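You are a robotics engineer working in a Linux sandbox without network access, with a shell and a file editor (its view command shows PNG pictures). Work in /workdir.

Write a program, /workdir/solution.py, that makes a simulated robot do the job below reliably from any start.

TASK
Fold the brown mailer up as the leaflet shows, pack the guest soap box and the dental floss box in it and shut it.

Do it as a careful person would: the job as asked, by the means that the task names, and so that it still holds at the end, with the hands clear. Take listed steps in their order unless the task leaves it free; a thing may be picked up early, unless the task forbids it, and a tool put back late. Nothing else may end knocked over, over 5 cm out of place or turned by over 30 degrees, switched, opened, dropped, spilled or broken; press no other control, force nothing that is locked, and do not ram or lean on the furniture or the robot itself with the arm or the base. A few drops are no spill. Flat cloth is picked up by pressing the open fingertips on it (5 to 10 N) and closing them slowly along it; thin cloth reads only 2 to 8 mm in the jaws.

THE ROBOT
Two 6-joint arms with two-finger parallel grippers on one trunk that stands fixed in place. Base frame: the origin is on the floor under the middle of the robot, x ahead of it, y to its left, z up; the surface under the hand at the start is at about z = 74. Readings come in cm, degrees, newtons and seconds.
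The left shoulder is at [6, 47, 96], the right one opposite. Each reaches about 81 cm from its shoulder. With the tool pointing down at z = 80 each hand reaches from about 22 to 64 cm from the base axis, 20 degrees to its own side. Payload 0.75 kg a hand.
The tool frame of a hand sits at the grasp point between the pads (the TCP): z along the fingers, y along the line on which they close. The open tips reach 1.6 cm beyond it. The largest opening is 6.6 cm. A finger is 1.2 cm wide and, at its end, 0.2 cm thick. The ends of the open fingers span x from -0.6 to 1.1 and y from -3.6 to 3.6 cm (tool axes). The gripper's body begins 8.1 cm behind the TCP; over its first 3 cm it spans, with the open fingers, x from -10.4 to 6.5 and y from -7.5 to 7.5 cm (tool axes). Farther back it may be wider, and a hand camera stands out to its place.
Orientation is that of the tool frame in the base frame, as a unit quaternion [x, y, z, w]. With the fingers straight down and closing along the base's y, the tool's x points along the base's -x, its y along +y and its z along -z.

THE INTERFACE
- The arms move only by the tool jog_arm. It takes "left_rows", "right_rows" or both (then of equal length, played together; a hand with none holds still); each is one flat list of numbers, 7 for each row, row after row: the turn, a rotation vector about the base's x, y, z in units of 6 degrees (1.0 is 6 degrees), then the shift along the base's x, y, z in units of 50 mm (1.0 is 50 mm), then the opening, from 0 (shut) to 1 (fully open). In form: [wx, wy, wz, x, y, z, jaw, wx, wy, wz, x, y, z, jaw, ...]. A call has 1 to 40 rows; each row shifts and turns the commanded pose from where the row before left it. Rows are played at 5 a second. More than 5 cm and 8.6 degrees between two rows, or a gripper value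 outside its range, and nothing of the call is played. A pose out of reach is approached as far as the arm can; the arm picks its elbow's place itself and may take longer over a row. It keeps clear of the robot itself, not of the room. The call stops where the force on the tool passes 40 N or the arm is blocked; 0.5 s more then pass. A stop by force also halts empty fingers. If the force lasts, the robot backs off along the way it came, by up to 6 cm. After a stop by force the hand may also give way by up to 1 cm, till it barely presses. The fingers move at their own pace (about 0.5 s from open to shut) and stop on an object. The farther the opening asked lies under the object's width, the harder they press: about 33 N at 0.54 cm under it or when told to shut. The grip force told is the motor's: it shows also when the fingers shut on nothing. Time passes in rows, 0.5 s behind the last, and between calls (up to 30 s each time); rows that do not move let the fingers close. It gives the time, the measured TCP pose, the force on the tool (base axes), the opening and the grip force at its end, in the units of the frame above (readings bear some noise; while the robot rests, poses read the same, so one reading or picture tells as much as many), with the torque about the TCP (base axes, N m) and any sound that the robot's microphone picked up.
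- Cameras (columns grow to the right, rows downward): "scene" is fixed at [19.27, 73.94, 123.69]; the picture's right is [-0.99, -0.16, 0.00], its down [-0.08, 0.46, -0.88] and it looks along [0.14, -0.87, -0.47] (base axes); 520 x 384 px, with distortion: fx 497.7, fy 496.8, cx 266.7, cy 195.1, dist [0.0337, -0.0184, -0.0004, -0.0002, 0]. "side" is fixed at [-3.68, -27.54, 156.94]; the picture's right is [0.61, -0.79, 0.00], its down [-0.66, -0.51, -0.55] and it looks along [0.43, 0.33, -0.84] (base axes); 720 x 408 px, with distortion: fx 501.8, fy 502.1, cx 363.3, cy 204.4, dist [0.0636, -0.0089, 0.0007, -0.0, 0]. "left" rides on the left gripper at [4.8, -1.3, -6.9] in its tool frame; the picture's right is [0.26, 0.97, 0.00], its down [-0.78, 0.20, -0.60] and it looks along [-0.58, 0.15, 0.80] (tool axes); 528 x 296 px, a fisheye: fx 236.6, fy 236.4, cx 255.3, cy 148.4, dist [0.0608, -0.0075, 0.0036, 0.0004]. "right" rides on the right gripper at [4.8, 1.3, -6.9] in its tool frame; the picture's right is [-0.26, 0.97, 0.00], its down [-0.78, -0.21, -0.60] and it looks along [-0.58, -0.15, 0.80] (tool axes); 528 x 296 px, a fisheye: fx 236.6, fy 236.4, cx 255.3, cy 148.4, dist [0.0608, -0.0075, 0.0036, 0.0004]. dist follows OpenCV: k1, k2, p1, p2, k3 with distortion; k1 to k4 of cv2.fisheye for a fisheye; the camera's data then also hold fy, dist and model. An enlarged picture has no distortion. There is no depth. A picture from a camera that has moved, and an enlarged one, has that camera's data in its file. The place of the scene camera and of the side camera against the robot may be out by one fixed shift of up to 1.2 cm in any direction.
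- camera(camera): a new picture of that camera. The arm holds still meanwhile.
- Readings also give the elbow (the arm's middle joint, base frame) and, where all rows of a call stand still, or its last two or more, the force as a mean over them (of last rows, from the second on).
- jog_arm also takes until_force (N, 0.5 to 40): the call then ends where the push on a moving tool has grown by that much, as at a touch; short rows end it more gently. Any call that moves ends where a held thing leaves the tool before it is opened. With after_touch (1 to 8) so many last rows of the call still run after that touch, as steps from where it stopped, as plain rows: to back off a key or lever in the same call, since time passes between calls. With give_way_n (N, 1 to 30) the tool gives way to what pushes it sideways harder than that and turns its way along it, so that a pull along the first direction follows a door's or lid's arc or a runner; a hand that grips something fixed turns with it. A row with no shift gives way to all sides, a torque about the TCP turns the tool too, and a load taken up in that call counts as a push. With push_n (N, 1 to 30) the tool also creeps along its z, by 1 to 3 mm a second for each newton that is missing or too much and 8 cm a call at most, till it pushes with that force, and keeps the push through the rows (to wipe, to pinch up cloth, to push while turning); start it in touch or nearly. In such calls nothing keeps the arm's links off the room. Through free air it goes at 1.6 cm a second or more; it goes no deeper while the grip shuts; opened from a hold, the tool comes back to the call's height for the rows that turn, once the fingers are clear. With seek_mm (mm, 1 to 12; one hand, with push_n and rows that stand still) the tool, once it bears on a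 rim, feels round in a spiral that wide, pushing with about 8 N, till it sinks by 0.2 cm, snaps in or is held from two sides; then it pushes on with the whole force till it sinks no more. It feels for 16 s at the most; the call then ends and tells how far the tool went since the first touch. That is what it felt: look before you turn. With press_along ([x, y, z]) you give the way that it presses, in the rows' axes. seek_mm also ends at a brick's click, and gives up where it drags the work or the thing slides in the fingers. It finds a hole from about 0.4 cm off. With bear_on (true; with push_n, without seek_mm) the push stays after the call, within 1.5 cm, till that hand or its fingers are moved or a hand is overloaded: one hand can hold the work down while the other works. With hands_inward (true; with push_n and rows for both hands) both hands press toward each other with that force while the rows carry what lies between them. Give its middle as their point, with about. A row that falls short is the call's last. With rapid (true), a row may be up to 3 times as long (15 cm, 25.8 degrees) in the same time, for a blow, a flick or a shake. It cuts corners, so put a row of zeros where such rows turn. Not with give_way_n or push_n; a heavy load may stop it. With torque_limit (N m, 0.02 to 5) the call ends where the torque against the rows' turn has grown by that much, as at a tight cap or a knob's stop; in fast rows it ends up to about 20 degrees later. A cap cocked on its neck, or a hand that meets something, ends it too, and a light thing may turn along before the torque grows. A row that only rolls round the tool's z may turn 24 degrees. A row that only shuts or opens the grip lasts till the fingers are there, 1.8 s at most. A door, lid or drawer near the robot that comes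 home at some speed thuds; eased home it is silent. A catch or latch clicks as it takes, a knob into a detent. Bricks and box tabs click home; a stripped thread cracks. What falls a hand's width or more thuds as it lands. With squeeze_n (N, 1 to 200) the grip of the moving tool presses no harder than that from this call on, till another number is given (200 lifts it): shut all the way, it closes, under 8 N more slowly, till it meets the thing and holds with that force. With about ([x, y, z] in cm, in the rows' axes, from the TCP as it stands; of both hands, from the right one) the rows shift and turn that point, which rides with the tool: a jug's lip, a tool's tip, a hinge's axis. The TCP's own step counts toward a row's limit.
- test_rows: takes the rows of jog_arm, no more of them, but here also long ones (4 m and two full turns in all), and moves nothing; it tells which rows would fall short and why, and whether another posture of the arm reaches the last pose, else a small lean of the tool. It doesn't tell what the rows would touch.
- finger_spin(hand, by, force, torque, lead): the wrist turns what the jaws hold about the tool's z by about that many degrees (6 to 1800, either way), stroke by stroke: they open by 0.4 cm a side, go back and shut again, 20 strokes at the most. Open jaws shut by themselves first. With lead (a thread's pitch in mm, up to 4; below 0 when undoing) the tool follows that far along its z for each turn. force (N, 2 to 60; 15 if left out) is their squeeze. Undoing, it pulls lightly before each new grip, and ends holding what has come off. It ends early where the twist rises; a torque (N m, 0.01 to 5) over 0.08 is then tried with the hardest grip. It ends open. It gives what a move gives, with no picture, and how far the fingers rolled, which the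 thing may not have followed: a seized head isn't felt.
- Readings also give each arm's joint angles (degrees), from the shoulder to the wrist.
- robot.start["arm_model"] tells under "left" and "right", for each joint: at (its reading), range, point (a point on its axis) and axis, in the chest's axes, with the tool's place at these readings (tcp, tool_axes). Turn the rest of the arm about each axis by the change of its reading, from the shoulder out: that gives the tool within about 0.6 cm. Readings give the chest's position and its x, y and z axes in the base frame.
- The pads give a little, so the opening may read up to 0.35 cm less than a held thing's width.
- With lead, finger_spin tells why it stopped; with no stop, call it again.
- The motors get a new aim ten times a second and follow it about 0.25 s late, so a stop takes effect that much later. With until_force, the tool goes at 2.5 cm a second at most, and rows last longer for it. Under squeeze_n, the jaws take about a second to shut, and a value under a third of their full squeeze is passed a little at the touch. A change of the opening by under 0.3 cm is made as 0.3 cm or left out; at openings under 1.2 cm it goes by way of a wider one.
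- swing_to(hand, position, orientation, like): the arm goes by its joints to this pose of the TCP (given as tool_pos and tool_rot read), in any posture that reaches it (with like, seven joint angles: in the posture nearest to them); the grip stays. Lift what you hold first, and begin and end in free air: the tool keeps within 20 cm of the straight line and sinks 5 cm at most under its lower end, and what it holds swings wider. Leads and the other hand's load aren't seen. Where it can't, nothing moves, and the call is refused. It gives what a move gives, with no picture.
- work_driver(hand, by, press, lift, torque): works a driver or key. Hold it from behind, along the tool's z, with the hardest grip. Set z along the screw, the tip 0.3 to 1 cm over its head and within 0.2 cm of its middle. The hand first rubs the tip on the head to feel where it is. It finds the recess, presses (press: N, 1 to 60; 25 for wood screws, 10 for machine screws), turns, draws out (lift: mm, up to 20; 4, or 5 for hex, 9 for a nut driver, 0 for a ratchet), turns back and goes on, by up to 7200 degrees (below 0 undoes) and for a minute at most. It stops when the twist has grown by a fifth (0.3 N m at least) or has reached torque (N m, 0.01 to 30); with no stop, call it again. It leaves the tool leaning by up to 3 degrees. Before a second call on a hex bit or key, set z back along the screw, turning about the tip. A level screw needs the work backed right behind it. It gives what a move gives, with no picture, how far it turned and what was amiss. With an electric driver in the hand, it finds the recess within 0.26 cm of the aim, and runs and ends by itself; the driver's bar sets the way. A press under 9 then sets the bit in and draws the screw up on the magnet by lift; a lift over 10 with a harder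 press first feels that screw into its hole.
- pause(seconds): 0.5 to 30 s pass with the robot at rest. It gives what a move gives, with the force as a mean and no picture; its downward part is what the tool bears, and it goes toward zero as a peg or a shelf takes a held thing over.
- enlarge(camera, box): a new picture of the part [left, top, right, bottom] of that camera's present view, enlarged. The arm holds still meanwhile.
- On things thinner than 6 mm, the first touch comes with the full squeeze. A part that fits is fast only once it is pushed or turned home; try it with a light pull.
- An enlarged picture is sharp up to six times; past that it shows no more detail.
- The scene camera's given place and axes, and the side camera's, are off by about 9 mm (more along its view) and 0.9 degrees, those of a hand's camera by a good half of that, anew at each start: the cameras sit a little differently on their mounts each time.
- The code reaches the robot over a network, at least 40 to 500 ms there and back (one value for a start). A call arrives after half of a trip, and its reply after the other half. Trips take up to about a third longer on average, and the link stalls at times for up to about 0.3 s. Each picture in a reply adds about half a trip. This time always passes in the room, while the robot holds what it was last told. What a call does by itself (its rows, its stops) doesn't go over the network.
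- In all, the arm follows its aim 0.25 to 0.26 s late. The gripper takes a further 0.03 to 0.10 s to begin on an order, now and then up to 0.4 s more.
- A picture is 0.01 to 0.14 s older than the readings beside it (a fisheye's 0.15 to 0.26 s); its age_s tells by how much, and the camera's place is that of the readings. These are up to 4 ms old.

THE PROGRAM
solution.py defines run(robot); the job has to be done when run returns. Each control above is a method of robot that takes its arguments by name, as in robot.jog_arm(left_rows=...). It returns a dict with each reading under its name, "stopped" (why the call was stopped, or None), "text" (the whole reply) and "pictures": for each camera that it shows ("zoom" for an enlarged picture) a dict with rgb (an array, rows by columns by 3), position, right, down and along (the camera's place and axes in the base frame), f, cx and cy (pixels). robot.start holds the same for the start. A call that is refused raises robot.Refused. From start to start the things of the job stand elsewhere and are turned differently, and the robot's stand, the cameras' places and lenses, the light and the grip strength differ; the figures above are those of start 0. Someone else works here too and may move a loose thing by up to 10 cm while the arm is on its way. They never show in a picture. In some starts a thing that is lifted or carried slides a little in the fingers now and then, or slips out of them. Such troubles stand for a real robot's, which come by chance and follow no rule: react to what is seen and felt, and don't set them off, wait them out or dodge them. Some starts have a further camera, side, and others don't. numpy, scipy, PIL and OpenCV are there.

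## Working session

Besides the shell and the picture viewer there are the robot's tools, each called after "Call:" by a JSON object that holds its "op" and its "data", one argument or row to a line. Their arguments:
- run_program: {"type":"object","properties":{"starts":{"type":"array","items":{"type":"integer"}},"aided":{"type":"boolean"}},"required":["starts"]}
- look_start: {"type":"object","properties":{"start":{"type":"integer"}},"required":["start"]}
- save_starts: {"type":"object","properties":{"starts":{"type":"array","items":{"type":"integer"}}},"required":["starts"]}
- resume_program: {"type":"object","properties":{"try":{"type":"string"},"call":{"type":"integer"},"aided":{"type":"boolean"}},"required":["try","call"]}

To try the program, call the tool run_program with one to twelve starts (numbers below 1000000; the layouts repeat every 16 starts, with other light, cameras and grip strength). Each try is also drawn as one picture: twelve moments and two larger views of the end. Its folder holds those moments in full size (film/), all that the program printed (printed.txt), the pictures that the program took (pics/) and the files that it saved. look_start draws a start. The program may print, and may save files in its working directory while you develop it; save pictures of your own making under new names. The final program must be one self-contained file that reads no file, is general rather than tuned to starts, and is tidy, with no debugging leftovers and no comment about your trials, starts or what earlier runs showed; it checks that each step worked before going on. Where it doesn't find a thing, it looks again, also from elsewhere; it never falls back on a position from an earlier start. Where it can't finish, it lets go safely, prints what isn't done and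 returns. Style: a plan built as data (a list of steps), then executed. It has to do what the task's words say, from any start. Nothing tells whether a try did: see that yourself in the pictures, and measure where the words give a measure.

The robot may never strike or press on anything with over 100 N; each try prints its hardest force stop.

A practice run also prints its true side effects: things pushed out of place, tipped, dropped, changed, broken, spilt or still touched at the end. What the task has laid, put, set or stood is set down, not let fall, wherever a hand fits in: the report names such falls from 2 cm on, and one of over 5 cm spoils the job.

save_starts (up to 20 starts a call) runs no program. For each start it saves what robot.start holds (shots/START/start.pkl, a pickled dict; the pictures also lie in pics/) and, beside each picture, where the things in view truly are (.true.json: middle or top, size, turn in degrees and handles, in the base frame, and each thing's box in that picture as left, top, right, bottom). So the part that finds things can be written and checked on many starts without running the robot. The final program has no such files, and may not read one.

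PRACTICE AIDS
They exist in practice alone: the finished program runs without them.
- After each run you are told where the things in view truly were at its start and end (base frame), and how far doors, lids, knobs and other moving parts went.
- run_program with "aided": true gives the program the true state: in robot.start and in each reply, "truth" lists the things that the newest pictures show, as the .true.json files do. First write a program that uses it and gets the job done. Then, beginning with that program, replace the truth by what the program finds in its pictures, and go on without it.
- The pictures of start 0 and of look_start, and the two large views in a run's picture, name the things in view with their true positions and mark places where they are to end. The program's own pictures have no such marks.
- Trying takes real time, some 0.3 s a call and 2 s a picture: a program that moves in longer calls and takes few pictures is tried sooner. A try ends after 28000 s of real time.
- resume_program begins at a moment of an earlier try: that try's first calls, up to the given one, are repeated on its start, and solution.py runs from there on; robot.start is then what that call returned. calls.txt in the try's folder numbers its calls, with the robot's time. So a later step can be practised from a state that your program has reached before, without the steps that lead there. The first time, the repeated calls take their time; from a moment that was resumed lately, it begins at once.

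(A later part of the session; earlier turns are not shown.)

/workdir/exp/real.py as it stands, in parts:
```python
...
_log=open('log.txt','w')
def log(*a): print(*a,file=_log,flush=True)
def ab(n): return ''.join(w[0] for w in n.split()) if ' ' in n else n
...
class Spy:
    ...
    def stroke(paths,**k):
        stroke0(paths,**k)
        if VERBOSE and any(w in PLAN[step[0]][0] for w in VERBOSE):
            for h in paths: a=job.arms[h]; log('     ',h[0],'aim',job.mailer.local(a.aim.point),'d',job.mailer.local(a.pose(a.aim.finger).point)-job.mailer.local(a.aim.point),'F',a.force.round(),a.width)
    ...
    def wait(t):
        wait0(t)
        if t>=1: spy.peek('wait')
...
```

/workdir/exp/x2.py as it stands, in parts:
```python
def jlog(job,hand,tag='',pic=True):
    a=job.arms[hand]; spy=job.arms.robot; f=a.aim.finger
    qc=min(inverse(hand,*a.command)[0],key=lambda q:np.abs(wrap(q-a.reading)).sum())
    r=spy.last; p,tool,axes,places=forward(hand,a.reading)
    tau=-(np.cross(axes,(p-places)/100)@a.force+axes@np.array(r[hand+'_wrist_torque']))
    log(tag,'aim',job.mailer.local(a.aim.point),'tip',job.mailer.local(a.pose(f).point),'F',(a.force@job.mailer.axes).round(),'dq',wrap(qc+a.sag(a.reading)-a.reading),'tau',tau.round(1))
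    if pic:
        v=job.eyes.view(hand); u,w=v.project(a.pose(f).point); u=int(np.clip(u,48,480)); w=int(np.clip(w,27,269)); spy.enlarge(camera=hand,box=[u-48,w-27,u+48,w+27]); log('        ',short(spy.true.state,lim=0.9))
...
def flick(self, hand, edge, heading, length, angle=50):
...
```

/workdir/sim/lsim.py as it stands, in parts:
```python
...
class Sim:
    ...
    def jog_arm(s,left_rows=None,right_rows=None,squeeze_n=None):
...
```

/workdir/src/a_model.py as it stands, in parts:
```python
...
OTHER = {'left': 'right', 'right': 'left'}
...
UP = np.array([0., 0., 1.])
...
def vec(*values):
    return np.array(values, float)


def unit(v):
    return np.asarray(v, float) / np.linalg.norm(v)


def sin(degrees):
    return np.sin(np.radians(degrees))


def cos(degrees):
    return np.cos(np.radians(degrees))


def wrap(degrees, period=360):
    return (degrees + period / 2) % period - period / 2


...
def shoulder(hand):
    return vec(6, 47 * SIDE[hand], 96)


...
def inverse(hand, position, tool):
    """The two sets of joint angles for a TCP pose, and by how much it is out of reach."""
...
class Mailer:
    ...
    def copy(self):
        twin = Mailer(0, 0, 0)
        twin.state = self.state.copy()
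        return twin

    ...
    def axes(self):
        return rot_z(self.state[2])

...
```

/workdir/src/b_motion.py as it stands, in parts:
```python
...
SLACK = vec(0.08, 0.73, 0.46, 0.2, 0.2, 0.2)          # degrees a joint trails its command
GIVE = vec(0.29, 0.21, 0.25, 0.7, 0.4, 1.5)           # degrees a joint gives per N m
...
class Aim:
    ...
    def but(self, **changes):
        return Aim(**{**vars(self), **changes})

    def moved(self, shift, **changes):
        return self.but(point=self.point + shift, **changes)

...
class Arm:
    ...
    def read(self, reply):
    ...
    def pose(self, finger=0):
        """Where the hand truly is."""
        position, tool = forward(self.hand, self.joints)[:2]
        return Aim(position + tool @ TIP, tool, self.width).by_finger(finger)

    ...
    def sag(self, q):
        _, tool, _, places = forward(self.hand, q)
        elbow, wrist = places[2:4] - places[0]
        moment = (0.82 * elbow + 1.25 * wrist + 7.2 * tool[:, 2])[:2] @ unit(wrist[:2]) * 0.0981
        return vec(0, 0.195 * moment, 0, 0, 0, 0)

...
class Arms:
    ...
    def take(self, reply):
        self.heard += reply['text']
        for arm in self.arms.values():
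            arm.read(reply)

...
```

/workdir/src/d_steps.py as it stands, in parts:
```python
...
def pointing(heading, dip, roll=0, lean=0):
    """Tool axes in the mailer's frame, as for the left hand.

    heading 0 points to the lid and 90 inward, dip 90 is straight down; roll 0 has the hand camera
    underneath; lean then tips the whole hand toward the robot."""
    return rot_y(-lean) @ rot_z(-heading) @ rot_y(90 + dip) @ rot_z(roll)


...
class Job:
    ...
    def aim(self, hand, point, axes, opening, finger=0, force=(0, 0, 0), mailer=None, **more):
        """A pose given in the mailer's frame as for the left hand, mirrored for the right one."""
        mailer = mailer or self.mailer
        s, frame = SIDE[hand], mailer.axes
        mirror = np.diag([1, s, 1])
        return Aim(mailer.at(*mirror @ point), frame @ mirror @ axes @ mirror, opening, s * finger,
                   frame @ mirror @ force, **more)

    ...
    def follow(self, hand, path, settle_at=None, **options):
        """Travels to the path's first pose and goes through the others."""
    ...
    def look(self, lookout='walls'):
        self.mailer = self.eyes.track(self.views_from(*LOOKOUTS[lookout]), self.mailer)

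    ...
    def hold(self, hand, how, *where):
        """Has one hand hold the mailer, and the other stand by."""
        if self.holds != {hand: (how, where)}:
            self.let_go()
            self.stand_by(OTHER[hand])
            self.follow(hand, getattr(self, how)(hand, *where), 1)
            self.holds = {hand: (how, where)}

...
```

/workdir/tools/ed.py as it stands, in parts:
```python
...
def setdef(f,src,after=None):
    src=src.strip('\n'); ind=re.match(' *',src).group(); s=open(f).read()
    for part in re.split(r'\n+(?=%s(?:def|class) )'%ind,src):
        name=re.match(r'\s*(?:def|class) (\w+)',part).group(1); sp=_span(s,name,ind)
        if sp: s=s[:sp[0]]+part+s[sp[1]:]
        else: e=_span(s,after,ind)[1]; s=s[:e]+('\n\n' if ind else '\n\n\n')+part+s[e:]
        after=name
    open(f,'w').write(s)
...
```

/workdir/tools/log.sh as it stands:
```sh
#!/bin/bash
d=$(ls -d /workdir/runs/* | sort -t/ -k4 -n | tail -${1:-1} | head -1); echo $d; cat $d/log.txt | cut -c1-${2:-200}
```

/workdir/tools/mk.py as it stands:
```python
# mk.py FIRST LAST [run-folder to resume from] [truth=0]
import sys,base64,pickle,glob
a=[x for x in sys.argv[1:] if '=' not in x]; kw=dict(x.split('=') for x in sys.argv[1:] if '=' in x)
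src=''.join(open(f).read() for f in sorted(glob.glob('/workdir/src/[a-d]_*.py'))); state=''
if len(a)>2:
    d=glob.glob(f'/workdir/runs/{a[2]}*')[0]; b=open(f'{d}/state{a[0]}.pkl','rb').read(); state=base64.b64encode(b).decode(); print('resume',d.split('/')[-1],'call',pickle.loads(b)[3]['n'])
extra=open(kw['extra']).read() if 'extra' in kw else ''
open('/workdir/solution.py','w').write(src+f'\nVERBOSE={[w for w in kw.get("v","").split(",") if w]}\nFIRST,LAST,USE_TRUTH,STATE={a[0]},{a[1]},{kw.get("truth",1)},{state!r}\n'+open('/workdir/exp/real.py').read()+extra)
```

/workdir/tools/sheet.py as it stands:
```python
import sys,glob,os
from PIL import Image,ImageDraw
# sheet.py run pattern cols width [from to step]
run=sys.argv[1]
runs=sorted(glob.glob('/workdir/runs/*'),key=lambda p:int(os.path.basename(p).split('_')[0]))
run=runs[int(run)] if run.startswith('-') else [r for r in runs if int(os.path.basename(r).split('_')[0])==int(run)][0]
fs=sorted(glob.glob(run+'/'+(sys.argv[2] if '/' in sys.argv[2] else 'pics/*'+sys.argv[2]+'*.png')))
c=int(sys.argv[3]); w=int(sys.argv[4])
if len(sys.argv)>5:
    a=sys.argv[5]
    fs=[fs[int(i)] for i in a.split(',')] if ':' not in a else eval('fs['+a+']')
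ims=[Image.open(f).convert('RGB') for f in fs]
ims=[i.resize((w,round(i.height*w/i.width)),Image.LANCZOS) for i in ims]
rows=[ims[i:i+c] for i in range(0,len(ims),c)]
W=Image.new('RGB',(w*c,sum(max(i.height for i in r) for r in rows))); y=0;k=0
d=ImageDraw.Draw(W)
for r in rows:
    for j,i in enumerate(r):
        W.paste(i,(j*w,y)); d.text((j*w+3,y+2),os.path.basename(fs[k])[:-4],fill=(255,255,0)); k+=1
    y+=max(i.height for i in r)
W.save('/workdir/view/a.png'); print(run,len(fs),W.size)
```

```bash
cd /workdir && tools/log.sh 1; python3 tools/sheet.py -1 zoom 4 330
```

```text
/workdir/runs/020_start1
2 ('flick_ear', 'left') t=39 call 39
   look c47 M 33.1 -0.7 -6.0 |  
      err M -0.0 0.2 -0.6 | 
down aim [ 7.5 14.1 -0.5] tip [ 7.69 14.06  0.18] F [-10.   8.  14.] dq [ 0.05  1.86 -0.76  0.42 -0.82 -1.03] tau [ 0.1  4.2 -1.6  0.3 -2.5 -0.1]
         M 33.2 -0.7 -6.0 | 
push aim [ 7.5  13.1  -0.07] tip [ 7.91 13.57  0.18] F [-8.  8.  6.] dq [ 0.76  1.51 -1.08 -0.13  0.13  0.1 ] tau [ 0.8  1.3 -2.2  0.4 -1.6 -0.1]
         M 33.2 -0.7 -6.0 | 
push aim [ 7.5  12.57  0.03] tip [ 7.89 13.22  0.19] F [-8.  8.  4.] dq [ 0.87  1.54 -1.33 -0.02  0.25  0.17] tau [ 0.7 -0.1 -2.9  0.6 -1.7 -0. ]
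         M 33.2 -0.7 -6.0 | 
push aim [ 7.5  12.22  0.13] tip [ 7.9  13.21  0.19] F [-12.  11.   6.] dq [ 1.15  1.46 -1.31  0.3  -0.12 -0.31] tau [ 0.6  0.1 -4.2  0.7 -2.5 -0.1]
         M 33.2 -0.7 -6.0 | 
up0 aim [ 7.5  12.91 -0.22] tip [ 7.92 13.2   0.21] F [5. 4. 2.] dq [ 1.66 -0.21 -0.07  1.3  -1.04 -0.93] tau [ 3.1  1.1  0.9  0.7  0.4 -0. ]
         M 33.2 -0.7 -6.0 | 
up3 aim [ 7.5  12.9   0.41] tip [ 7.91 13.19  0.36] F [10. -0. -6.] dq [ 1.59 -0.61 -0.27  0.3   0.12  0.71] tau [ 3.1 -1.7  1.4  0.6  2.   0. ]
         M 33.2 -0.7 -6.0 | lbe=2
up6 aim [ 7.5  12.88  0.64] tip [ 7.67 13.24  0.44] F [ 5.  1. -6.] dq [ 1.47 -0.67 -0.31  0.41 -0.17  0.35] tau [ 2.2 -2.2 -0.1  0.6  1.   0. ]
         M 33.2 -0.7 -6.0 | lbe=3
up10 aim [ 7.5  12.84  0.94] tip [ 6.97 12.3   0.79] F [ 4. -3. -6.] dq [ 0.17 -0.55 -0.32  0.16 -0.16  0.28] tau [ 0.1 -1.8  0.6  0.1  1.   0.1]
         M 33.2 -0.7 -6.0 | lbe=1
up15 aim [ 7.5  12.76  1.32] tip [ 6.81 12.16  1.01] F [-0. -0. -7.] dq [ 0.01 -0.72 -0.52 -0.03 -0.39  0.01] tau [ 0.1 -3.4 -1.8  0.3  0.  -0.1]
         M 33.2 -0.7 -6.0 | lbe=1
up22 aim [ 7.5  12.59  1.83] tip [ 7.14 12.06  1.57] F [ 0. -1. -6.] dq [ 0.13 -0.66 -0.73  0.09 -0.07  0.1 ] tau [-0.3 -2.9 -1.4  0.2  0.1 -0.1]
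         M 33.2 -0.7 -6.0 | lbe=1
   end c82 M 33.2 -0.7 -6.0 |  
/workdir/runs/020_start1 11 (1320, 990)
```

View /workdir/view/a.png

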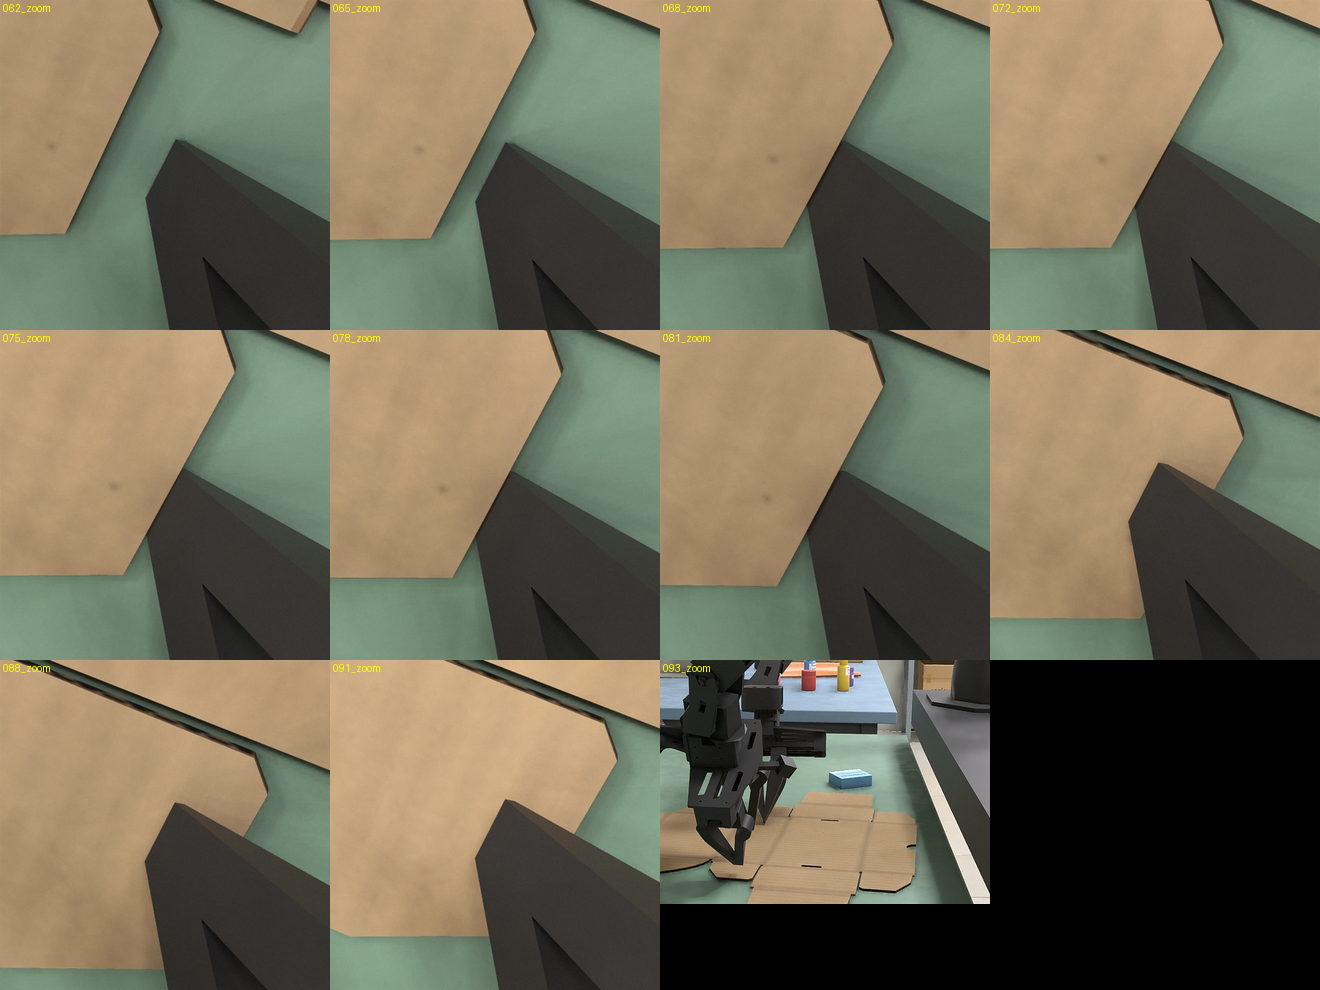

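```bash
cd /workdir && tools/e <<'EOF'
sub(B,'''        goal = q - self.offsets + self.trim + GIVE * torque
''','''        goal = q - self.offsets + self.trim
''')
sub(B,'goal + SLACK * self.sense - self.sag(q)','goal + GIVE * torque + SLACK * self.sense - self.sag(q)')
setdef(D,'''    def flick(self, hand, edge, heading, length, angle=50, push=18):
        """Lifts a flap off the table by a fingertip pushed on its edge, and lets it spring back part way."""
        arm = self.arms[hand]
        touch = self.aim(hand, (*edge, 0), pointing(heading, 68, -90), 5.5, 1)
        ahead = unit(touch.axes[:, 2] * (1, 1, 0))
        self.follow(hand, [touch.moved(-0.7 * ahead + lift * UP, rows=2) for lift in (3, 0.9, -0.4)], 1)
        touch = touch.moved((arm.pose(touch.finger).point - touch.point) * UP)
        self.arms.stroke({hand: [touch.moved(0.2 * ahead, force=3 * ahead - 4 * UP, rows=3),
                                 touch.moved(0.2 * ahead, force=push * ahead - 2 * UP, rows=4)]})
        touch = touch.but(point=arm.pose(touch.finger).point)
        path = []
        for a in np.linspace(0, angle, 8)[1:]:
            along = ahead * cos(a) - UP * sin(a)
            path.append(touch.moved(length * (ahead - along), force=push * (1 - a / 130) * along, pace=0.5))
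        self.arms.stroke({hand: path + [path[-1].but(rows=4), path[-2].moved(-1.5 * ahead, force=(0, 0, 0), rows=3)]})
''')
EOF
cat > exp/x3.py <<'EOF'

def tf(self,hand,pin,edge,heading,length,angle,push):
    self.hold(OTHER[hand],'pin',*pin); self.look(); self.flick(hand,edge,heading,length,angle,push); self.arms.wait(1)
Job.tflick=tf
PLAN=PLAN[:2]+[('tflick',h,*a) for h,p in(('left',18),('right',14)) for a in(((7.5,4,60,0,0,22),(7.5,13.2),90,4.7,50,p),((-7.5,4,60,0,0,22),(-7.3,13.2),90,4.7,50,p),((-2.6,4,60,0,0,22),(-2.6,20.85),90,9,42,p))]
EOF
python3 tools/mk.py 2 7 019_start1 extra=exp/x3.py v=flick
```

```text
resume 019_start1 call 38
```

Call:
{"op": "resume_program", "data": {
  "try": "019_start1",
  "call": 38,
  "aided": true
}}

```text
start 1: the program crashed; ended at 70 s after 23 calls; force stops 0; side effects: none; picture: runs/021_start1/film.png
truly, at the start (base frame, cm): brown mailer middle [32.8, 1.0, 74.1], turned -114.0 degrees; guest soap box middle [45.9, 35.8, 74.9], turned 141.0 degrees; brown mailer inside top [33.2, 0.8, 74.3], turned -114.0 degrees; dental floss box middle [29.4, -27.3, 74.8], turned 27.0 degrees; brown mailer left front ear middle [30.0, 14.0, 74.1], turned to -0.0 degrees (shut 90.0, open 0.0); brown mailer left outer wall middle [37.7, 11.7, 74.1], turned to -0.0 degrees (shut 90.0, open 0.0); brown mailer right wall top middle [26.6, -12.7, 74.1], turned to -0.0 degrees (shut 90.0, open 0.0); brown mailer left wall top middle [39.0, 14.6, 74.1], turned to -0.0 degrees (shut 90.0, open 0.0); brown mailer right inner wall middle [25.3, -15.5, 74.1], turned to -0.0 degrees (shut 90.0, open 0.0); brown mailer right outer wall middle [27.9, -9.7, 74.1], turned to -0.0 degrees (shut 90.0, open 0.0);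 brown mailer left inner wall middle [40.3, 17.5, 74.1], turned to -0.0 degrees (shut 90.0, open 0.0); brown mailer right front ear middle [21.1, -5.5, 74.1], turned to -0.0 degrees (shut 90.0, open 0.0); brown mailer right back ear middle [35.5, -12.1, 74.1], turned to 0.0 degrees (shut 90.0, open 0.0); brown mailer front wall middle [25.5, 4.3, 74.1], turned to 0.0 degrees (shut 90.0, open 0.0); brown mailer left back ear middle [44.4, 7.5, 74.1], turned to 0.0 degrees (shut 90.0, open 0.0); brown mailer right lid wing middle [43.3, -14.6, 74.1], turned to 0.0 degrees (shut 90.0, open 0.0)
truly, at the end (base frame, cm): brown mailer middle [33.3, -0.6, 74.1], turned -97.0 degrees; guest soap box middle [45.9, 35.8, 74.9], turned 141.0 degrees; brown mailer inside top [33.7, -0.7, 74.3], turned -97.0 degrees; dental floss box middle [29.4, -27.3, 74.8], turned 27.0 degrees; brown mailer right front ear middle [24.1, -10.3, 74.2], turned to 0.0 degrees (shut 90.0, open 0.0); brown mailer front wall middle [25.3, 0.3, 74.2], turned to 0.0 degrees (shut 90.0, open 0.0); brown mailer right outer wall middle [31.9, -12.3, 74.2], turned to 0.0 degrees (shut 90.0, open 0.0); brown mailer right wall top middle [31.5, -15.5, 74.2], turned to 0.0 degrees (shut 90.0, open 0.0); brown mailer right inner wall middle [31.1, -18.6, 74.2], turned to 0.0 degrees (shut 90.0, open 0.0); brown mailer left inner wall middle [35.4, 17.4, 74.2], turned to 0.0 degrees (shut 90.0, open 0.0); brown mailer left front ear middle [26.7, 11.0, 74.2], turned to 0.0 degrees (shut 90.0, open 0.0); brown mailer right back ear middle [39.8, -12.2, 74.2], turned to 0.0 degrees (shut 90.0, open 0.0); brown mailer left wall top middle [35.0, 14.3, 74.2], turned to 0.0 degrees (shut 90.0, open 0.0); brown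 mailer back wall middle [41.3, -1.6, 74.1], turned to -0.0 degrees (shut 90.0, open 0.0); brown mailer left outer wall middle [34.7, 11.1, 74.2], turned to 0.0 degrees (shut 90.0, open 0.0); brown mailer left back ear middle [42.4, 9.1, 74.2], turned to 0.6 degrees (shut 90.0, open 0.0)
truly, parts that move: brown mailer left front ear turns from 90 (shut) to 0 (open) degrees: -0 at the start, -0 to -0 on the way, 0 at the end; brown mailer left outer wall turns from 90 (shut) to 0 (open) degrees: -0 at the start, -0 to -0 on the way, 0 at the end; brown mailer right wall top turns from 90 (shut) to 0 (open) degrees: -0 at the start, -0 to -0 on the way, 0 at the end; brown mailer left wall top turns from 90 (shut) to 0 (open) degrees: -0 at the start, -0 to -0 on the way, 0 at the end; brown mailer right inner wall turns from 90 (shut) to 0 (open) degrees: -0 at the start, -0 to -0 on the way, 0 at the end; brown mailer right outer wall turns from 90 (shut) to 0 (open) degrees: -0 at the start, -0 to -0 on the way, 0 at the end; brown mailer left inner wall turns from 90 (shut) to 0 (open) degrees: -0 at the start, -0 to -0 on the way, 0 at the end; brown mailer right front ear turns from 90 (shut) to 0 (open) degrees: -0 at the start, -0 to -0 on the way, 0 at the end
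Traceback (most recent call last):
  File "solution.py", line 1116, in run
    getattr(job,st[0])(*st[1:]); wait0(0.5)
    ~~~~~~~~~~~~~~~~~~^^^^^^^^^
  File "solution.py", line 1123, in tf
    self.hold(OTHER[hand],'pin',*pin); self.look(); self.flick(hand,edge,heading,length,angle,push); self.arms.wait(1)
    ~~~~~~~~~^^^^^^^^^^^^^^^^^^^^^^^^
  File "solution.py", line 854, in hold
    self.follow(hand, getattr(self, how)(hand, *where), 1)
    ~~~~~~~~~~~^^^^^^^^^^^^^^^^^^^^^^^^^^^^^^^^^^^^^^^^^^^
  File "solution.py", line 810, in follow
    self.arms.stroke({hand: path[1:settle_at + 1]})
    ~~~~~~~~~~~~~~~~^^^^^^^^^^^^^^^^^^^^^^^^^^^^^^^
  File "solution.py", line 1105, in stroke
    stroke0(paths,**k)
    ~~~~~~~^^^^^^^^^^^
  File "solution.py", line 436, in stroke
    self.play(tracks, **options)
    ~~~~~~~~~^^^^^^^^^^^^^^^^^^^
  File "solution.py", line 422, in play
    raise Bumped('a pose was out of reach')
<run_path>.Bumped: a pose was out of reach

During handling of the above exception, another exception occurred:

Traceback (most recent call last):
  File "solution.py", line 1119, in run
    except Exception: log(*[l for l in traceback.format_exc().split('\n') if '^^' not in l and '~~' not in l][-4:],sep='\n')
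                      ~~~^^^^^^^^^^^^^^^^^^^^^^^^^^^^^^^^^^^^^^^^^^^^^^^^^^^^^^^^^^^^^^^^^^^^^^^^^^^^^^^^^^^^^^^^^^^^^^^^^^^
TypeError: log() got an unexpected keyword argument 'sep'
```

```bash
cd /workdir && tools/log.sh 1 | grep -v "1.35\]\|0.9\] d"
```

```text
/workdir/runs/021_start1
2 ('tflick', 'left', (7.5, 4, 60, 0, 0, 22), (7.5, 13.2), 90, 4.7, 50, 18) t=39 call 39
      r aim [ 7.5  -4.    0.55] d [-0.26 -0.26  0.09] F [-10. -11.  29.] 0.0
   look c47 M 33.2 -0.7 -6.0 |  
      err M -0.1 0.2 -0.5 | 
      l aim [ 7.5 13.9 -0.4] d [-0.03 -0.07  0.56] F [-11.   9.  13.] 5.48
      l aim [ 7.5  13.    0.16] d [0.17 0.18 0.04] F [-4. 13.  2.] 5.62
      l aim [ 7.67 13.43  3.39] d [-0.1  -0.1  -0.14] F [10. -6. -5.] 5.48
   wait c55 M 33.3 -0.6 -7.0 |  
3 ('tflick', 'left', (-7.5, 4, 60, 0, 0, 22), (-7.3, 13.2), 90, 4.7, 50, 18) t=62 call 56
      r aim [ 8.35 -7.55  8.55] d [ 0.06 -0.19  0.05] F [ 7.  6. -5.] 0.0
   TXT call 60 right hand out of reach, approached as far as the arm can: row 5 (row 5: the arm would meet the robot's body; short by 1.1 cm and 0.0 degrees)
```

```bash
cd /workdir && sed -i "s/^def log(\*a): print(\*a,file=_log,flush=True)/def log(*a,**k): print(*a,file=_log,flush=True,**k)/" exp/real.py && python3 - <<'EOF'
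s=open('exp/x2.py').read()
open('exp/jl.py','w').write(s[:s.index('def flick')])
open('exp/x2.py','w').write(s[:s.index('def flick')]+'''
def flick(self, hand, edge, heading, length, angle=50, push=18):
        arm = self.arms[hand]
        touch = self.aim(hand, (*edge, 0), pointing(heading, 68, -90), 5.5, 1)
        ahead = unit(touch.axes[:, 2] * (1, 1, 0))
        self.follow(hand, [touch.moved(-0.7 * ahead + lift * UP, rows=2) for lift in (3, 0.9, -0.4)], 1)
        touch = touch.moved((arm.pose(touch.finger).point - touch.point) * UP)
        self.arms.stroke({hand: [touch.moved(0.2 * ahead, force=3 * ahead - 4 * UP, rows=3),
                                 touch.moved(0.2 * ahead, force=push * ahead - 2 * UP, rows=4)]})
        touch = touch.but(point=arm.pose(touch.finger).point); jlog(self,hand,'push')
        for a in np.linspace(0, angle, 8)[1:]:
            along = ahead * cos(a) - UP * sin(a)
            self.arms.stroke({hand:[touch.moved(length * (ahead - along), force=push * (1 - a / 130) * along, pace=0.5)]})
            jlog(self,hand,'up%d'%a)
Job.flick=flick
''')
EOF
python3 tools/mk.py 2 2 019_start1 extra=exp/x2.py;  grep -h "rel\|push M" runs/009*/log.txt runs/009*/printed.txt runs/010*/printed.txt runs/010*/log.txt 2>/dev/null | cut -c1-120 | head -30
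```

```text
resume 019_start1 call 38
rel M [32.5, -0.9, 74.2] -112.0 0 {'liw': 1.4, 'lwt': 1.3, 'low': 9.6}
push M [30.0, -8.4, 74.2] -108.0 0 {'liw': 1.6, 'lwt': 1.9, 'low': 14.3}
rel M [30.0, -8.4, 74.2] -108.0 0 {'liw': 1.3, 'lwt': 1.3, 'low': 9.5}
push M [28.7, -11.5, 74.1] -109.0 0 {'liw': 1.3, 'lwt': 1.4, 'low': 10.6}
rel M [28.7, -11.5, 74.1] -109.0 0 {'liw': 1.3, 'lwt': 1.3, 'low': 9.2}
push M [28.1, -11.8, 74.2] -113.0 0 {'liw': 8.9, 'lwt': 9.2, 'low': 4.9}
rel M [28.2, -12.0, 74.2] -113.0 0 {'low': 6.1}
push M [28.1, -12.0, 74.2] -113.0 0 {'liw': 1.0, 'lwt': 1.0, 'low': 5.0}
rel M [28.1, -12.0, 74.2] -113.0 0 {'liw': 0.6, 'low': 4.8}
```

Call:
{"op": "resume_program", "data": {
  "try": "019_start1",
  "call": 38,
  "aided": true
}}

```text
start 1: the program ran to its end; ended at 64 s after 39 calls; force stops 0; side effects: order box back is still touched; picture: runs/022_start1/film.png
truly, at the start (base frame, cm): brown mailer middle [32.8, 1.0, 74.1], turned -114.0 degrees; guest soap box middle [45.9, 35.8, 74.9], turned 141.0 degrees; brown mailer inside top [33.2, 0.8, 74.3], turned -114.0 degrees; dental floss box middle [29.4, -27.3, 74.8], turned 27.0 degrees; brown mailer left front ear middle [30.0, 14.0, 74.1], turned to -0.0 degrees (shut 90.0, open 0.0); brown mailer left outer wall middle [37.7, 11.7, 74.1], turned to -0.0 degrees (shut 90.0, open 0.0); brown mailer right wall top middle [26.6, -12.7, 74.1], turned to -0.0 degrees (shut 90.0, open 0.0); brown mailer left wall top middle [39.0, 14.6, 74.1], turned to -0.0 degrees (shut 90.0, open 0.0); brown mailer right inner wall middle [25.3, -15.5, 74.1], turned to -0.0 degrees (shut 90.0, open 0.0); brown mailer right outer wall middle [27.9, -9.7, 74.1], turned to -0.0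 degrees (shut 90.0, open 0.0); brown mailer left inner wall middle [40.3, 17.5, 74.1], turned to -0.0 degrees (shut 90.0, open 0.0); brown mailer right front ear middle [21.1, -5.5, 74.1], turned to -0.0 degrees (shut 90.0, open 0.0); brown mailer right back ear middle [35.5, -12.1, 74.1], turned to 0.0 degrees (shut 90.0, open 0.0); brown mailer front wall middle [25.5, 4.3, 74.1], turned to 0.0 degrees (shut 90.0, open 0.0); brown mailer left back ear middle [44.4, 7.5, 74.1], turned to 0.0 degrees (shut 90.0, open 0.0); brown mailer right lid wing middle [43.3, -14.6, 74.1], turned to 0.0 degrees (shut 90.0, open 0.0)
truly, at the end (base frame, cm): brown mailer middle [33.3, -0.6, 74.2], turned -97.0 degrees; guest soap box middle [45.9, 35.8, 74.9], turned 141.0 degrees; brown mailer inside top [33.7, -0.6, 74.3], turned -97.0 degrees; dental floss box middle [29.4, -27.3, 74.8], turned 27.0 degrees; brown mailer left back ear middle [42.5, 9.1, 74.3], turned to 3.0 degrees (shut 90.0, open 0.0); brown mailer back wall middle [41.3, -1.6, 74.1], turned to -0.0 degrees (shut 90.0, open 0.0); brown mailer right back ear middle [39.9, -12.2, 74.2], turned to 0.0 degrees (shut 90.0, open 0.0); brown mailer left outer wall middle [34.8, 11.1, 74.2], turned to 0.0 degrees (shut 90.0, open 0.0); brown mailer right lid wing middle [48.0, -12.3, 74.2], turned to 0.1 degrees (shut 90.0, open 0.0); brown mailer lid middle [49.1, -2.5, 74.1], turned to 0.0 degrees (shut 90.0, open 0.0); brown mailer right outer wall middle [31.9, -12.2, 74.2], turned to 0.0 degrees (shut 90.0, open 0.0); brown mailer left lid wing middle [50.4, 7.2, 74.2], turned to 0.0 degrees (shut 90.0, open 0.0); brown mailer left wall top middle [35.1, 14.3, 74.2], turned to 0.0 degrees (shut 90.0, open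 0.0); brown mailer right wall top middle [31.5, -15.5, 74.2], turned to 0.0 degrees (shut 90.0, open 0.0); brown mailer left inner wall middle [35.5, 17.4, 74.2], turned to 0.0 degrees (shut 90.0, open 0.0); brown mailer right inner wall middle [31.1, -18.6, 74.2], turned to 0.0 degrees (shut 90.0, open 0.0)
truly, parts that move: brown mailer left front ear turns from 90 (shut) to 0 (open) degrees: -0 at the start, -0 to -0 on the way, 0 at the end; brown mailer left outer wall turns from 90 (shut) to 0 (open) degrees: -0 at the start, -0 to -0 on the way, 0 at the end; brown mailer right wall top turns from 90 (shut) to 0 (open) degrees: -0 at the start, -0 to -0 on the way, 0 at the end; brown mailer left wall top turns from 90 (shut) to 0 (open) degrees: -0 at the start, -0 to -0 on the way, 0 at the end; brown mailer right inner wall turns from 90 (shut) to 0 (open) degrees: -0 at the start, -0 to -0 on the way, 0 at the end; brown mailer right outer wall turns from 90 (shut) to 0 (open) degrees: -0 at the start, -0 to -0 on the way, 0 at the end; brown mailer left inner wall turns from 90 (shut) to 0 (open) degrees: -0 at the start, -0 to -0 on the way, 0 at the end; brown mailer right front ear turns from 90 (shut) to 0 (open) degrees: -0 at the start, -0 to -0 on the way, 0 at the end
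```

```bash
cd /workdir && tools/log.sh 1; python3 tools/sheet.py -1 zoom 4 250 0:8
```

```text
/workdir/runs/022_start1
2 ('flick_ear', 'left') t=39 call 39
   look c47 M 33.2 -0.7 -6.0 |  
      err M -0.1 0.2 -0.5 | 
push aim [ 7.5  13.    0.18] tip [ 7.72 13.18  0.32] F [-12.  15.   2.] dq [ 2.51  0.74 -1.12  1.58 -0.7  -0.19] tau [ 2.  -2.2 -6.   1.7 -2.8  0.1]
         M 33.3 -0.6 -7.0 | lbe=2
up7 aim [ 7.72 13.14  0.96] tip [ 7.75 13.18  0.65] F [-0.  8. -6.] dq [ 2.04 -1.04 -1.    1.07 -0.42  0.15] tau [ 3.1 -3.7 -3.   1.3 -0.3 -0.1]
         M 33.3 -0.6 -7.0 | lbe=6
up15 aim [ 7.72 13.01  1.59] tip [ 7.83 13.06  1.27] F [ 2.  5. -6.] dq [ 2.09 -0.74 -0.93  0.67 -0.05  0.19] tau [ 2.6 -3.3 -2.   1.1  0.2 -0. ]
         M 33.3 -0.6 -7.0 | lbe=14
up23 aim [ 7.72 12.79  2.2 ] tip [ 7.8  12.96  1.7 ] F [ 1.  6. -5.] dq [ 1.89 -0.63 -0.84  0.82  0.11  0.13] tau [ 2.5 -2.9 -2.1  1.2  0.   0.1]
         M 33.3 -0.6 -7.0 | lbe=19
up31 aim [ 7.72 12.49  2.77] tip [ 6.59 11.28  2.22] F [ 1. -1. -5.] dq [-0.21 -0.39 -1.    0.04  0.41 -0.22] tau [ 0.2 -2.5 -1.   0.2  0.3 -0. ]
         M 33.3 -0.6 -7.0 | lbe=3
up39 aim [ 7.72 12.12  3.29] tip [ 6.69 11.22  2.65] F [-1.  0. -6.] dq [-0.06 -0.47 -0.58  0.   -0.14 -0.05] tau [-0.2 -3.  -1.9  0.3 -0.2 -0. ]
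         M 33.3 -0.6 -7.0 | lbe=3
up47 aim [ 7.72 11.68  3.76] tip [ 6.73 11.22  2.82] F [ 0.  0. -6.] dq [ 0.15 -0.44 -0.96 -0.31  0.17  0.25] tau [ 0.3 -2.8 -1.4  0.3  0.2 -0.1]
         M 33.3 -0.6 -7.0 | lbe=3
up55 aim [ 7.72 11.18  4.17] tip [ 6.91 11.03  3.12] F [-1.  1. -4.] dq [ 0.2  -0.16 -1.05 -0.2   0.45  0.27] tau [-0.1 -2.1 -1.4  0.2 -0.1  0. ]
         M 33.3 -0.6 -7.0 | lbe=3
   end c77 M 33.3 -0.6 -7.0 | lbe=3 
/workdir/runs/022_start1 8 (1000, 500)
```

View /workdir/view/a.png

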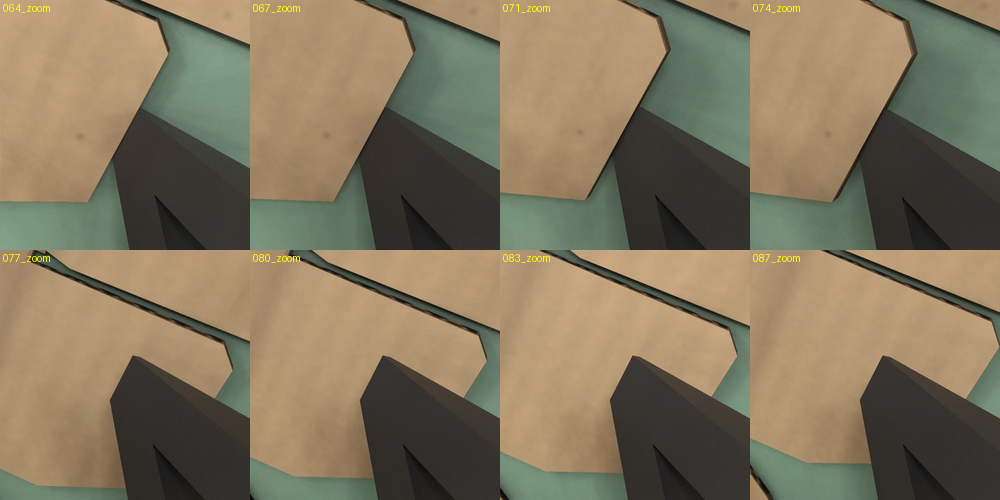

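```bash
cd /workdir && for r in 010 011 012; do echo $r; cat runs/$r*/log.txt runs/$r*/printed.txt 2>/dev/null | grep " M " | sed 's/\[.*\] //' | tr -d "{}' " | tr '\n' ' ' | cut -c1-1500; echo; done
cat exp/jl.py > exp/x4.py; cat >> exp/x4.py <<'EOF'
def ident(self,hand,P,dip):
    spy=self.arms.robot; a=self.arms[hand]
    on=self.aim(hand,(*P,0.15),pointing(90,dip,-90),5.5,1)
    self.follow(hand,[on.moved(3*UP),on.moved(.9*UP),on.but(force=-20*UP,rows=4)],1)
    r=unit((on.point-shoulder(hand))*(1,1,0)); t=np.cross(UP,r); Bm=np.stack([r,t,UP],1); cur=np.zeros(3); p0=a.pose(on.finger).point; c0=a.command[0].copy()
    for d in [(0,0,0),(0,.5,0),(0,1,0),(0,2,0),(0,2,0),(0,3,0),(0,2,0),(0,1,0),(0,0,0),(0,-1,0),(0,-2,0),(0,-3,0),(0,0,0),(.5,0,0),(0,0,0),(-.5,0,0),(-1,0,0),(0,0,0),(0,0,.3),(0,0,.6),(0,0,.9)]:
        s=Bm@(vec(*d)-cur); cur=vec(*d); rep=spy.jog_arm(**{hand+'_rows':[0,0,0,*(s/15),5.5/6.6]*3}); self.arms.take(rep); a.command=(c0+Bm@cur,a.command[1])
        qc=min(inverse(hand,*a.command)[0],key=lambda q:np.abs(wrap(q-a.reading)).sum())
        log(d,'tip',(a.pose(on.finger).point-p0)@Bm,'F',(a.force@Bm).round(1),'T',np.array(rep[hand+'_wrist_torque'])@Bm,'dq',wrap(qc+a.sag(a.reading)-a.reading))
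    log(a.reading); self.arms.stroke({hand:[on.moved(4*UP)]})
Job.ident=ident
PLAN=PLAN[:2]+[('ident','left',(9,17),68)]
EOF
python3 tools/mk.py 2 2 019_start1 extra=exp/x4.py
```

```text
010
pushM-108.00liw:1.6,lwt:1.9,low:14.3 relM-108.00liw:1.3,lwt:1.3,low:9.5 pushM-109.00liw:1.3,lwt:1.4,low:10.6 relM-109.00liw:1.3,lwt:1.3,low:9.2 pushM-113.00liw:8.9,lwt:9.2,low:4.9 relM-113.00low:6.1 pushM-113.00liw:1.0,lwt:1.0,low:5.0 relM-113.00liw:0.6,low:4.8 waitM-113.00liw:0.6,low:4.8 

011
inM-112.00liw:26.4,lwt:26.0,low:7.7 pushM-113.00liw:9.6,lwt:10.6,low:39.8 relM-113.00liw:9.6,lwt:9.3,low:16.4 pushM-113.00liw:9.1,lwt:8.9,low:85.8 relM-113.00liw:9.1,lwt:8.9,low:39.4 pushM-113.00liw:9.1,lwt:8.9,low:121.3 relM-113.00liw:9.1,lwt:8.9,low:59.2 pushM-113.00liw:9.1,lwt:8.8,low:140.9 relM-113.00liw:9.1,lwt:8.8,low:71.3 waitM-113.00liw:9.1,lwt:8.8,low:71.3 

012
pushM-114.00lwt:8.8,low:141.5,liw:9.0 relM-114.00lwt:8.8,low:75.9,liw:9.0 pushM-114.00lwt:8.7,low:141.5,liw:9.0 relM-114.00lwt:8.7,low:78.5,liw:9.0 pushM-115.00lwt:8.7,low:141.4,liw:9.0 relM-115.00lwt:8.7,low:84.2,liw:9.0 pushM-116.00lwt:8.6,low:138.3,liw:8.9 relM-116.00lwt:8.6,low:84.3,liw:8.9 pushM-114.00lwt:8.6,low:84.6,liw:8.9 relM-114.00lwt:8.6,low:84.3,liw:8.9 

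resume 019_start1 call 38
```

Call:
{"op": "resume_program", "data": {
  "try": "019_start1",
  "call": 38
}}

```text
start 1: the program ran to its end; ended at 72 s after 28 calls; force stops 0; side effects: none; picture: runs/023_start1/film.png
truly, at the start (base frame, cm): brown mailer middle [32.8, 1.0, 74.1], turned -114.0 degrees; guest soap box middle [45.9, 35.8, 74.9], turned 141.0 degrees; brown mailer inside top [33.2, 0.8, 74.3], turned -114.0 degrees; dental floss box middle [29.4, -27.3, 74.8], turned 27.0 degrees; brown mailer left front ear middle [30.0, 14.0, 74.1], turned to -0.0 degrees (shut 90.0, open 0.0); brown mailer left outer wall middle [37.7, 11.7, 74.1], turned to -0.0 degrees (shut 90.0, open 0.0); brown mailer right wall top middle [26.6, -12.7, 74.1], turned to -0.0 degrees (shut 90.0, open 0.0); brown mailer left wall top middle [39.0, 14.6, 74.1], turned to -0.0 degrees (shut 90.0, open 0.0); brown mailer right inner wall middle [25.3, -15.5, 74.1], turned to -0.0 degrees (shut 90.0, open 0.0); brown mailer right outer wall middle [27.9, -9.7, 74.1], turned to -0.0 degrees (shut 90.0, open 0.0); brown mailer left inner wall middle [40.3, 17.5, 74.1], turned to -0.0 degrees (shut 90.0, open 0.0); brown mailer right front ear middle [21.1, -5.5, 74.1], turned to -0.0 degrees (shut 90.0, open 0.0); brown mailer right back ear middle [35.5, -12.1, 74.1], turned to 0.0 degrees (shut 90.0, open 0.0); brown mailer front wall middle [25.5, 4.3, 74.1], turned to 0.0 degrees (shut 90.0, open 0.0); brown mailer left back ear middle [44.4, 7.5, 74.1], turned to 0.0 degrees (shut 90.0, open 0.0); brown mailer right lid wing middle [43.3, -14.6, 74.1], turned to 0.0 degrees (shut 90.0, open 0.0)
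truly, at the end (base frame, cm): brown mailer middle [33.1, -0.7, 74.2], turned -96.0 degrees; guest soap box middle [45.9, 35.8, 74.9], turned 141.0 degrees; brown mailer inside top [33.5, -0.7, 74.3], turned -96.0 degrees; dental floss box middle [29.4, -27.3, 74.8], turned 27.0 degrees; brown mailer right back ear middle [39.8, -12.2, 74.2], turned to 0.0 degrees (shut 90.0, open 0.0); brown mailer left back ear middle [42.2, 9.1, 74.1], turned to -0.0 degrees (shut 90.0, open 0.0); brown mailer right lid wing middle [48.0, -12.2, 74.2], turned to 0.0 degrees (shut 90.0, open 0.0); brown mailer left wall top middle [34.8, 14.2, 74.2], turned to 0.0 degrees (shut 90.0, open 0.0); brown mailer left outer wall middle [34.4, 11.0, 74.2], turned to 0.0 degrees (shut 90.0, open 0.0); brown mailer left inner wall middle [35.1, 17.3, 74.2], turned to 0.0 degrees (shut 90.0, open 0.0); brown mailer right outer wall middle [31.9, -12.4, 74.2], turned to 0.0 degrees (shut 90.0, open 0.0); brown mailer left lid wing middle [50.1, 7.3, 74.2], turned to 0.0 degrees (shut 90.0, open 0.0); brown mailer right wall top middle [31.5, -15.6, 74.2], turned to 0.0 degrees (shut 90.0, open 0.0); brown mailer right inner wall middle [31.2, -18.7, 74.2], turned to 0.0 degrees (shut 90.0, open 0.0); brown mailer back wall middle [41.2, -1.6, 74.1], turned to 0.0 degrees (shut 90.0, open 0.0); brown mailer lid middle [49.0, -2.4, 74.2], turned to -0.0 degrees (shut 90.0, open 0.0)
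truly, parts that move: brown mailer left front ear turns from 90 (shut) to 0 (open) degrees: -0 at the start, -0 to -0 on the way, -0 at the end; brown mailer left outer wall turns from 90 (shut) to 0 (open) degrees: -0 at the start, -0 to -0 on the way, 0 at the end; brown mailer right wall top turns from 90 (shut) to 0 (open) degrees: -0 at the start, -0 to -0 on the way, 0 at the end; brown mailer left wall top turns from 90 (shut) to 0 (open) degrees: -0 at the start, -0 to -0 on the way, 0 at the end; brown mailer right inner wall turns from 90 (shut) to 0 (open) degrees: -0 at the start, -0 to -0 on the way, 0 at the end; brown mailer right outer wall turns from 90 (shut) to 0 (open) degrees: -0 at the start, -0 to -0 on the way, 0 at the end; brown mailer left inner wall turns from 90 (shut) to 0 (open) degrees: -0 at the start, -0 to -0 on the way, 0 at the end; brown mailer right front ear turns from 90 (shut) to 0 (open) degrees: -0 at the start, -0 to -0 on the way, -0 at the end
```

```bash
cd /workdir && tools/log.sh 1
```

```text
/workdir/runs/023_start1
2 ('ident', 'left', (9, 17), 68) t=39 call 39
(0, 0, 0) tip [0. 0. 0.] F [-5.8 -0.4 24.1] T [0.39 0.43 0.14] dq [ 0.12  3.19  0.34 -0.28 -0.48 -0.53]
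(0, 0.5, 0) tip [-0.    0.   -0.01] F [-10.8  -2.8  25.1] T [0.45 0.24 0.2 ] dq [-0.47  3.21  0.27 -0.35 -0.31 -1.08]
(0, 1, 0) tip [-0.    0.01 -0.01] F [-12.3  -3.   26.3] T [0.47 0.23 0.29] dq [-1.02  3.17  0.35 -0.38 -0.43 -1.56]
(0, 2, 0) tip [-0.    0.02 -0.01] F [-9.6 -6.  25.3] T [0.52 0.23 0.18] dq [-2.16  3.23  0.22 -0.51 -0.39 -1.64]
(0, 2, 0) tip [-0.    0.02 -0.01] F [-10.3  -7.1  25.1] T [0.49 0.19 0.17] dq [-2.16  3.23  0.22 -0.51 -0.39 -1.64]
(0, 3, 0) tip [ 0.    0.03 -0.01] F [-9.4 -9.8 25.9] T [0.43 0.21 0.23] dq [-3.26  3.24  0.14 -0.75 -0.43 -1.97]
(0, 2, 0) tip [ 0.01  0.03 -0.01] F [-5.1 -5.1 27.8] T [0.31 0.57 0.02] dq [-2.02  3.    0.67 -0.62 -1.11 -1.35]
(0, 1, 0) tip [ 0.01  0.03 -0.02] F [-3.1 -1.3 29.4] T [0.41 0.77 0.06] dq [-0.86  2.95  0.77 -0.49 -1.11 -1.27]
(0, 0, 0) tip [ 0.02  0.02 -0.03] F [-5.4  1.2 30.5] T [0.47 0.83 0.12] dq [ 0.23  2.93  0.83 -0.18 -1.05 -1.23]
(0, -1, 0) tip [ 0.01  0.02 -0.03] F [-4.8  4.5 30.4] T [ 0.51  0.86 -0.05] dq [ 1.29  2.98  0.81  0.28 -1.02 -0.76]
(0, -2, 0) tip [ 0.02  0.01 -0.04] F [-7.7  6.3 32.5] T [ 0.57  1.06 -0.05] dq [ 2.44  2.95  0.89  0.48 -1.14 -0.79]
(0, -3, 0) tip [ 0.03 -0.   -0.03] F [-5.9  9.6 30.7] T [ 0.56  1.06 -0.16] dq [ 3.53  3.09  0.62  0.64 -0.89 -0.11]
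(0, 0, 0) tip [ 0.02 -0.   -0.02] F [-10.3  -0.6  24.8] T [0.56 0.34 0.17] dq [ 0.    3.23  0.26  0.04 -0.12 -1.41]
(0.5, 0, 0) tip [ 0.02  0.   -0.04] F [-19.1  -0.6  30.7] T [0.54 0.51 0.25] dq [ 0.15  3.54 -0.39 -0.13 -0.57 -1.21]
(0, 0, 0) tip [ 0.03  0.01 -0.03] F [-3.8  1.3 30.6] T [ 0.59  0.84 -0.02] dq [ 0.11  2.94  0.85  0.18 -0.95 -1.67]
(-0.5, 0, 0) tip [ 0.01  0.01 -0.03] F [ 5.4  1.2 24.6] T [ 0.35  0.58 -0.01] dq [ 0.06  2.67  1.33 -0.13 -0.41 -1.27]
(-1, 0, 0) tip [-0.02  0.02 -0.03] F [12.7  0.2 19.8] T [ 0.25  0.37 -0.12] dq [-0.05  2.36  1.91 -0.14 -0.02 -0.85]
(0, 0, 0) tip [ 0.03  0.02 -0.02] F [-11.5   0.2  25.8] T [0.45 0.26 0.15] dq [ 0.09  3.2   0.3  -0.2  -0.28 -0.65]
(0, 0, 0.3) tip [ 0.01  0.02 -0.01] F [-6.2 -0.8 19.4] T [0.41 0.05 0.21] dq [ 0.07  2.75  0.47 -0.24 -0.17 -0.6 ]
(0, 0, 0.6) tip [ 0.01  0.02 -0.01] F [-3.8 -1.5 17.6] T [ 0.34 -0.01  0.11] dq [ 0.02  2.37  0.51 -0.29  0.15 -0.27]
(0, 0, 0.9) tip [ 0.    0.02 -0.  ] F [ 0.8 -1.3 11.1] T [ 0.26 -0.19  0.07] dq [-0.04  1.94  0.67 -0.18  0.25  0.04]
[34.51 38.31 95.05 33.21 38.08 10.51]
```

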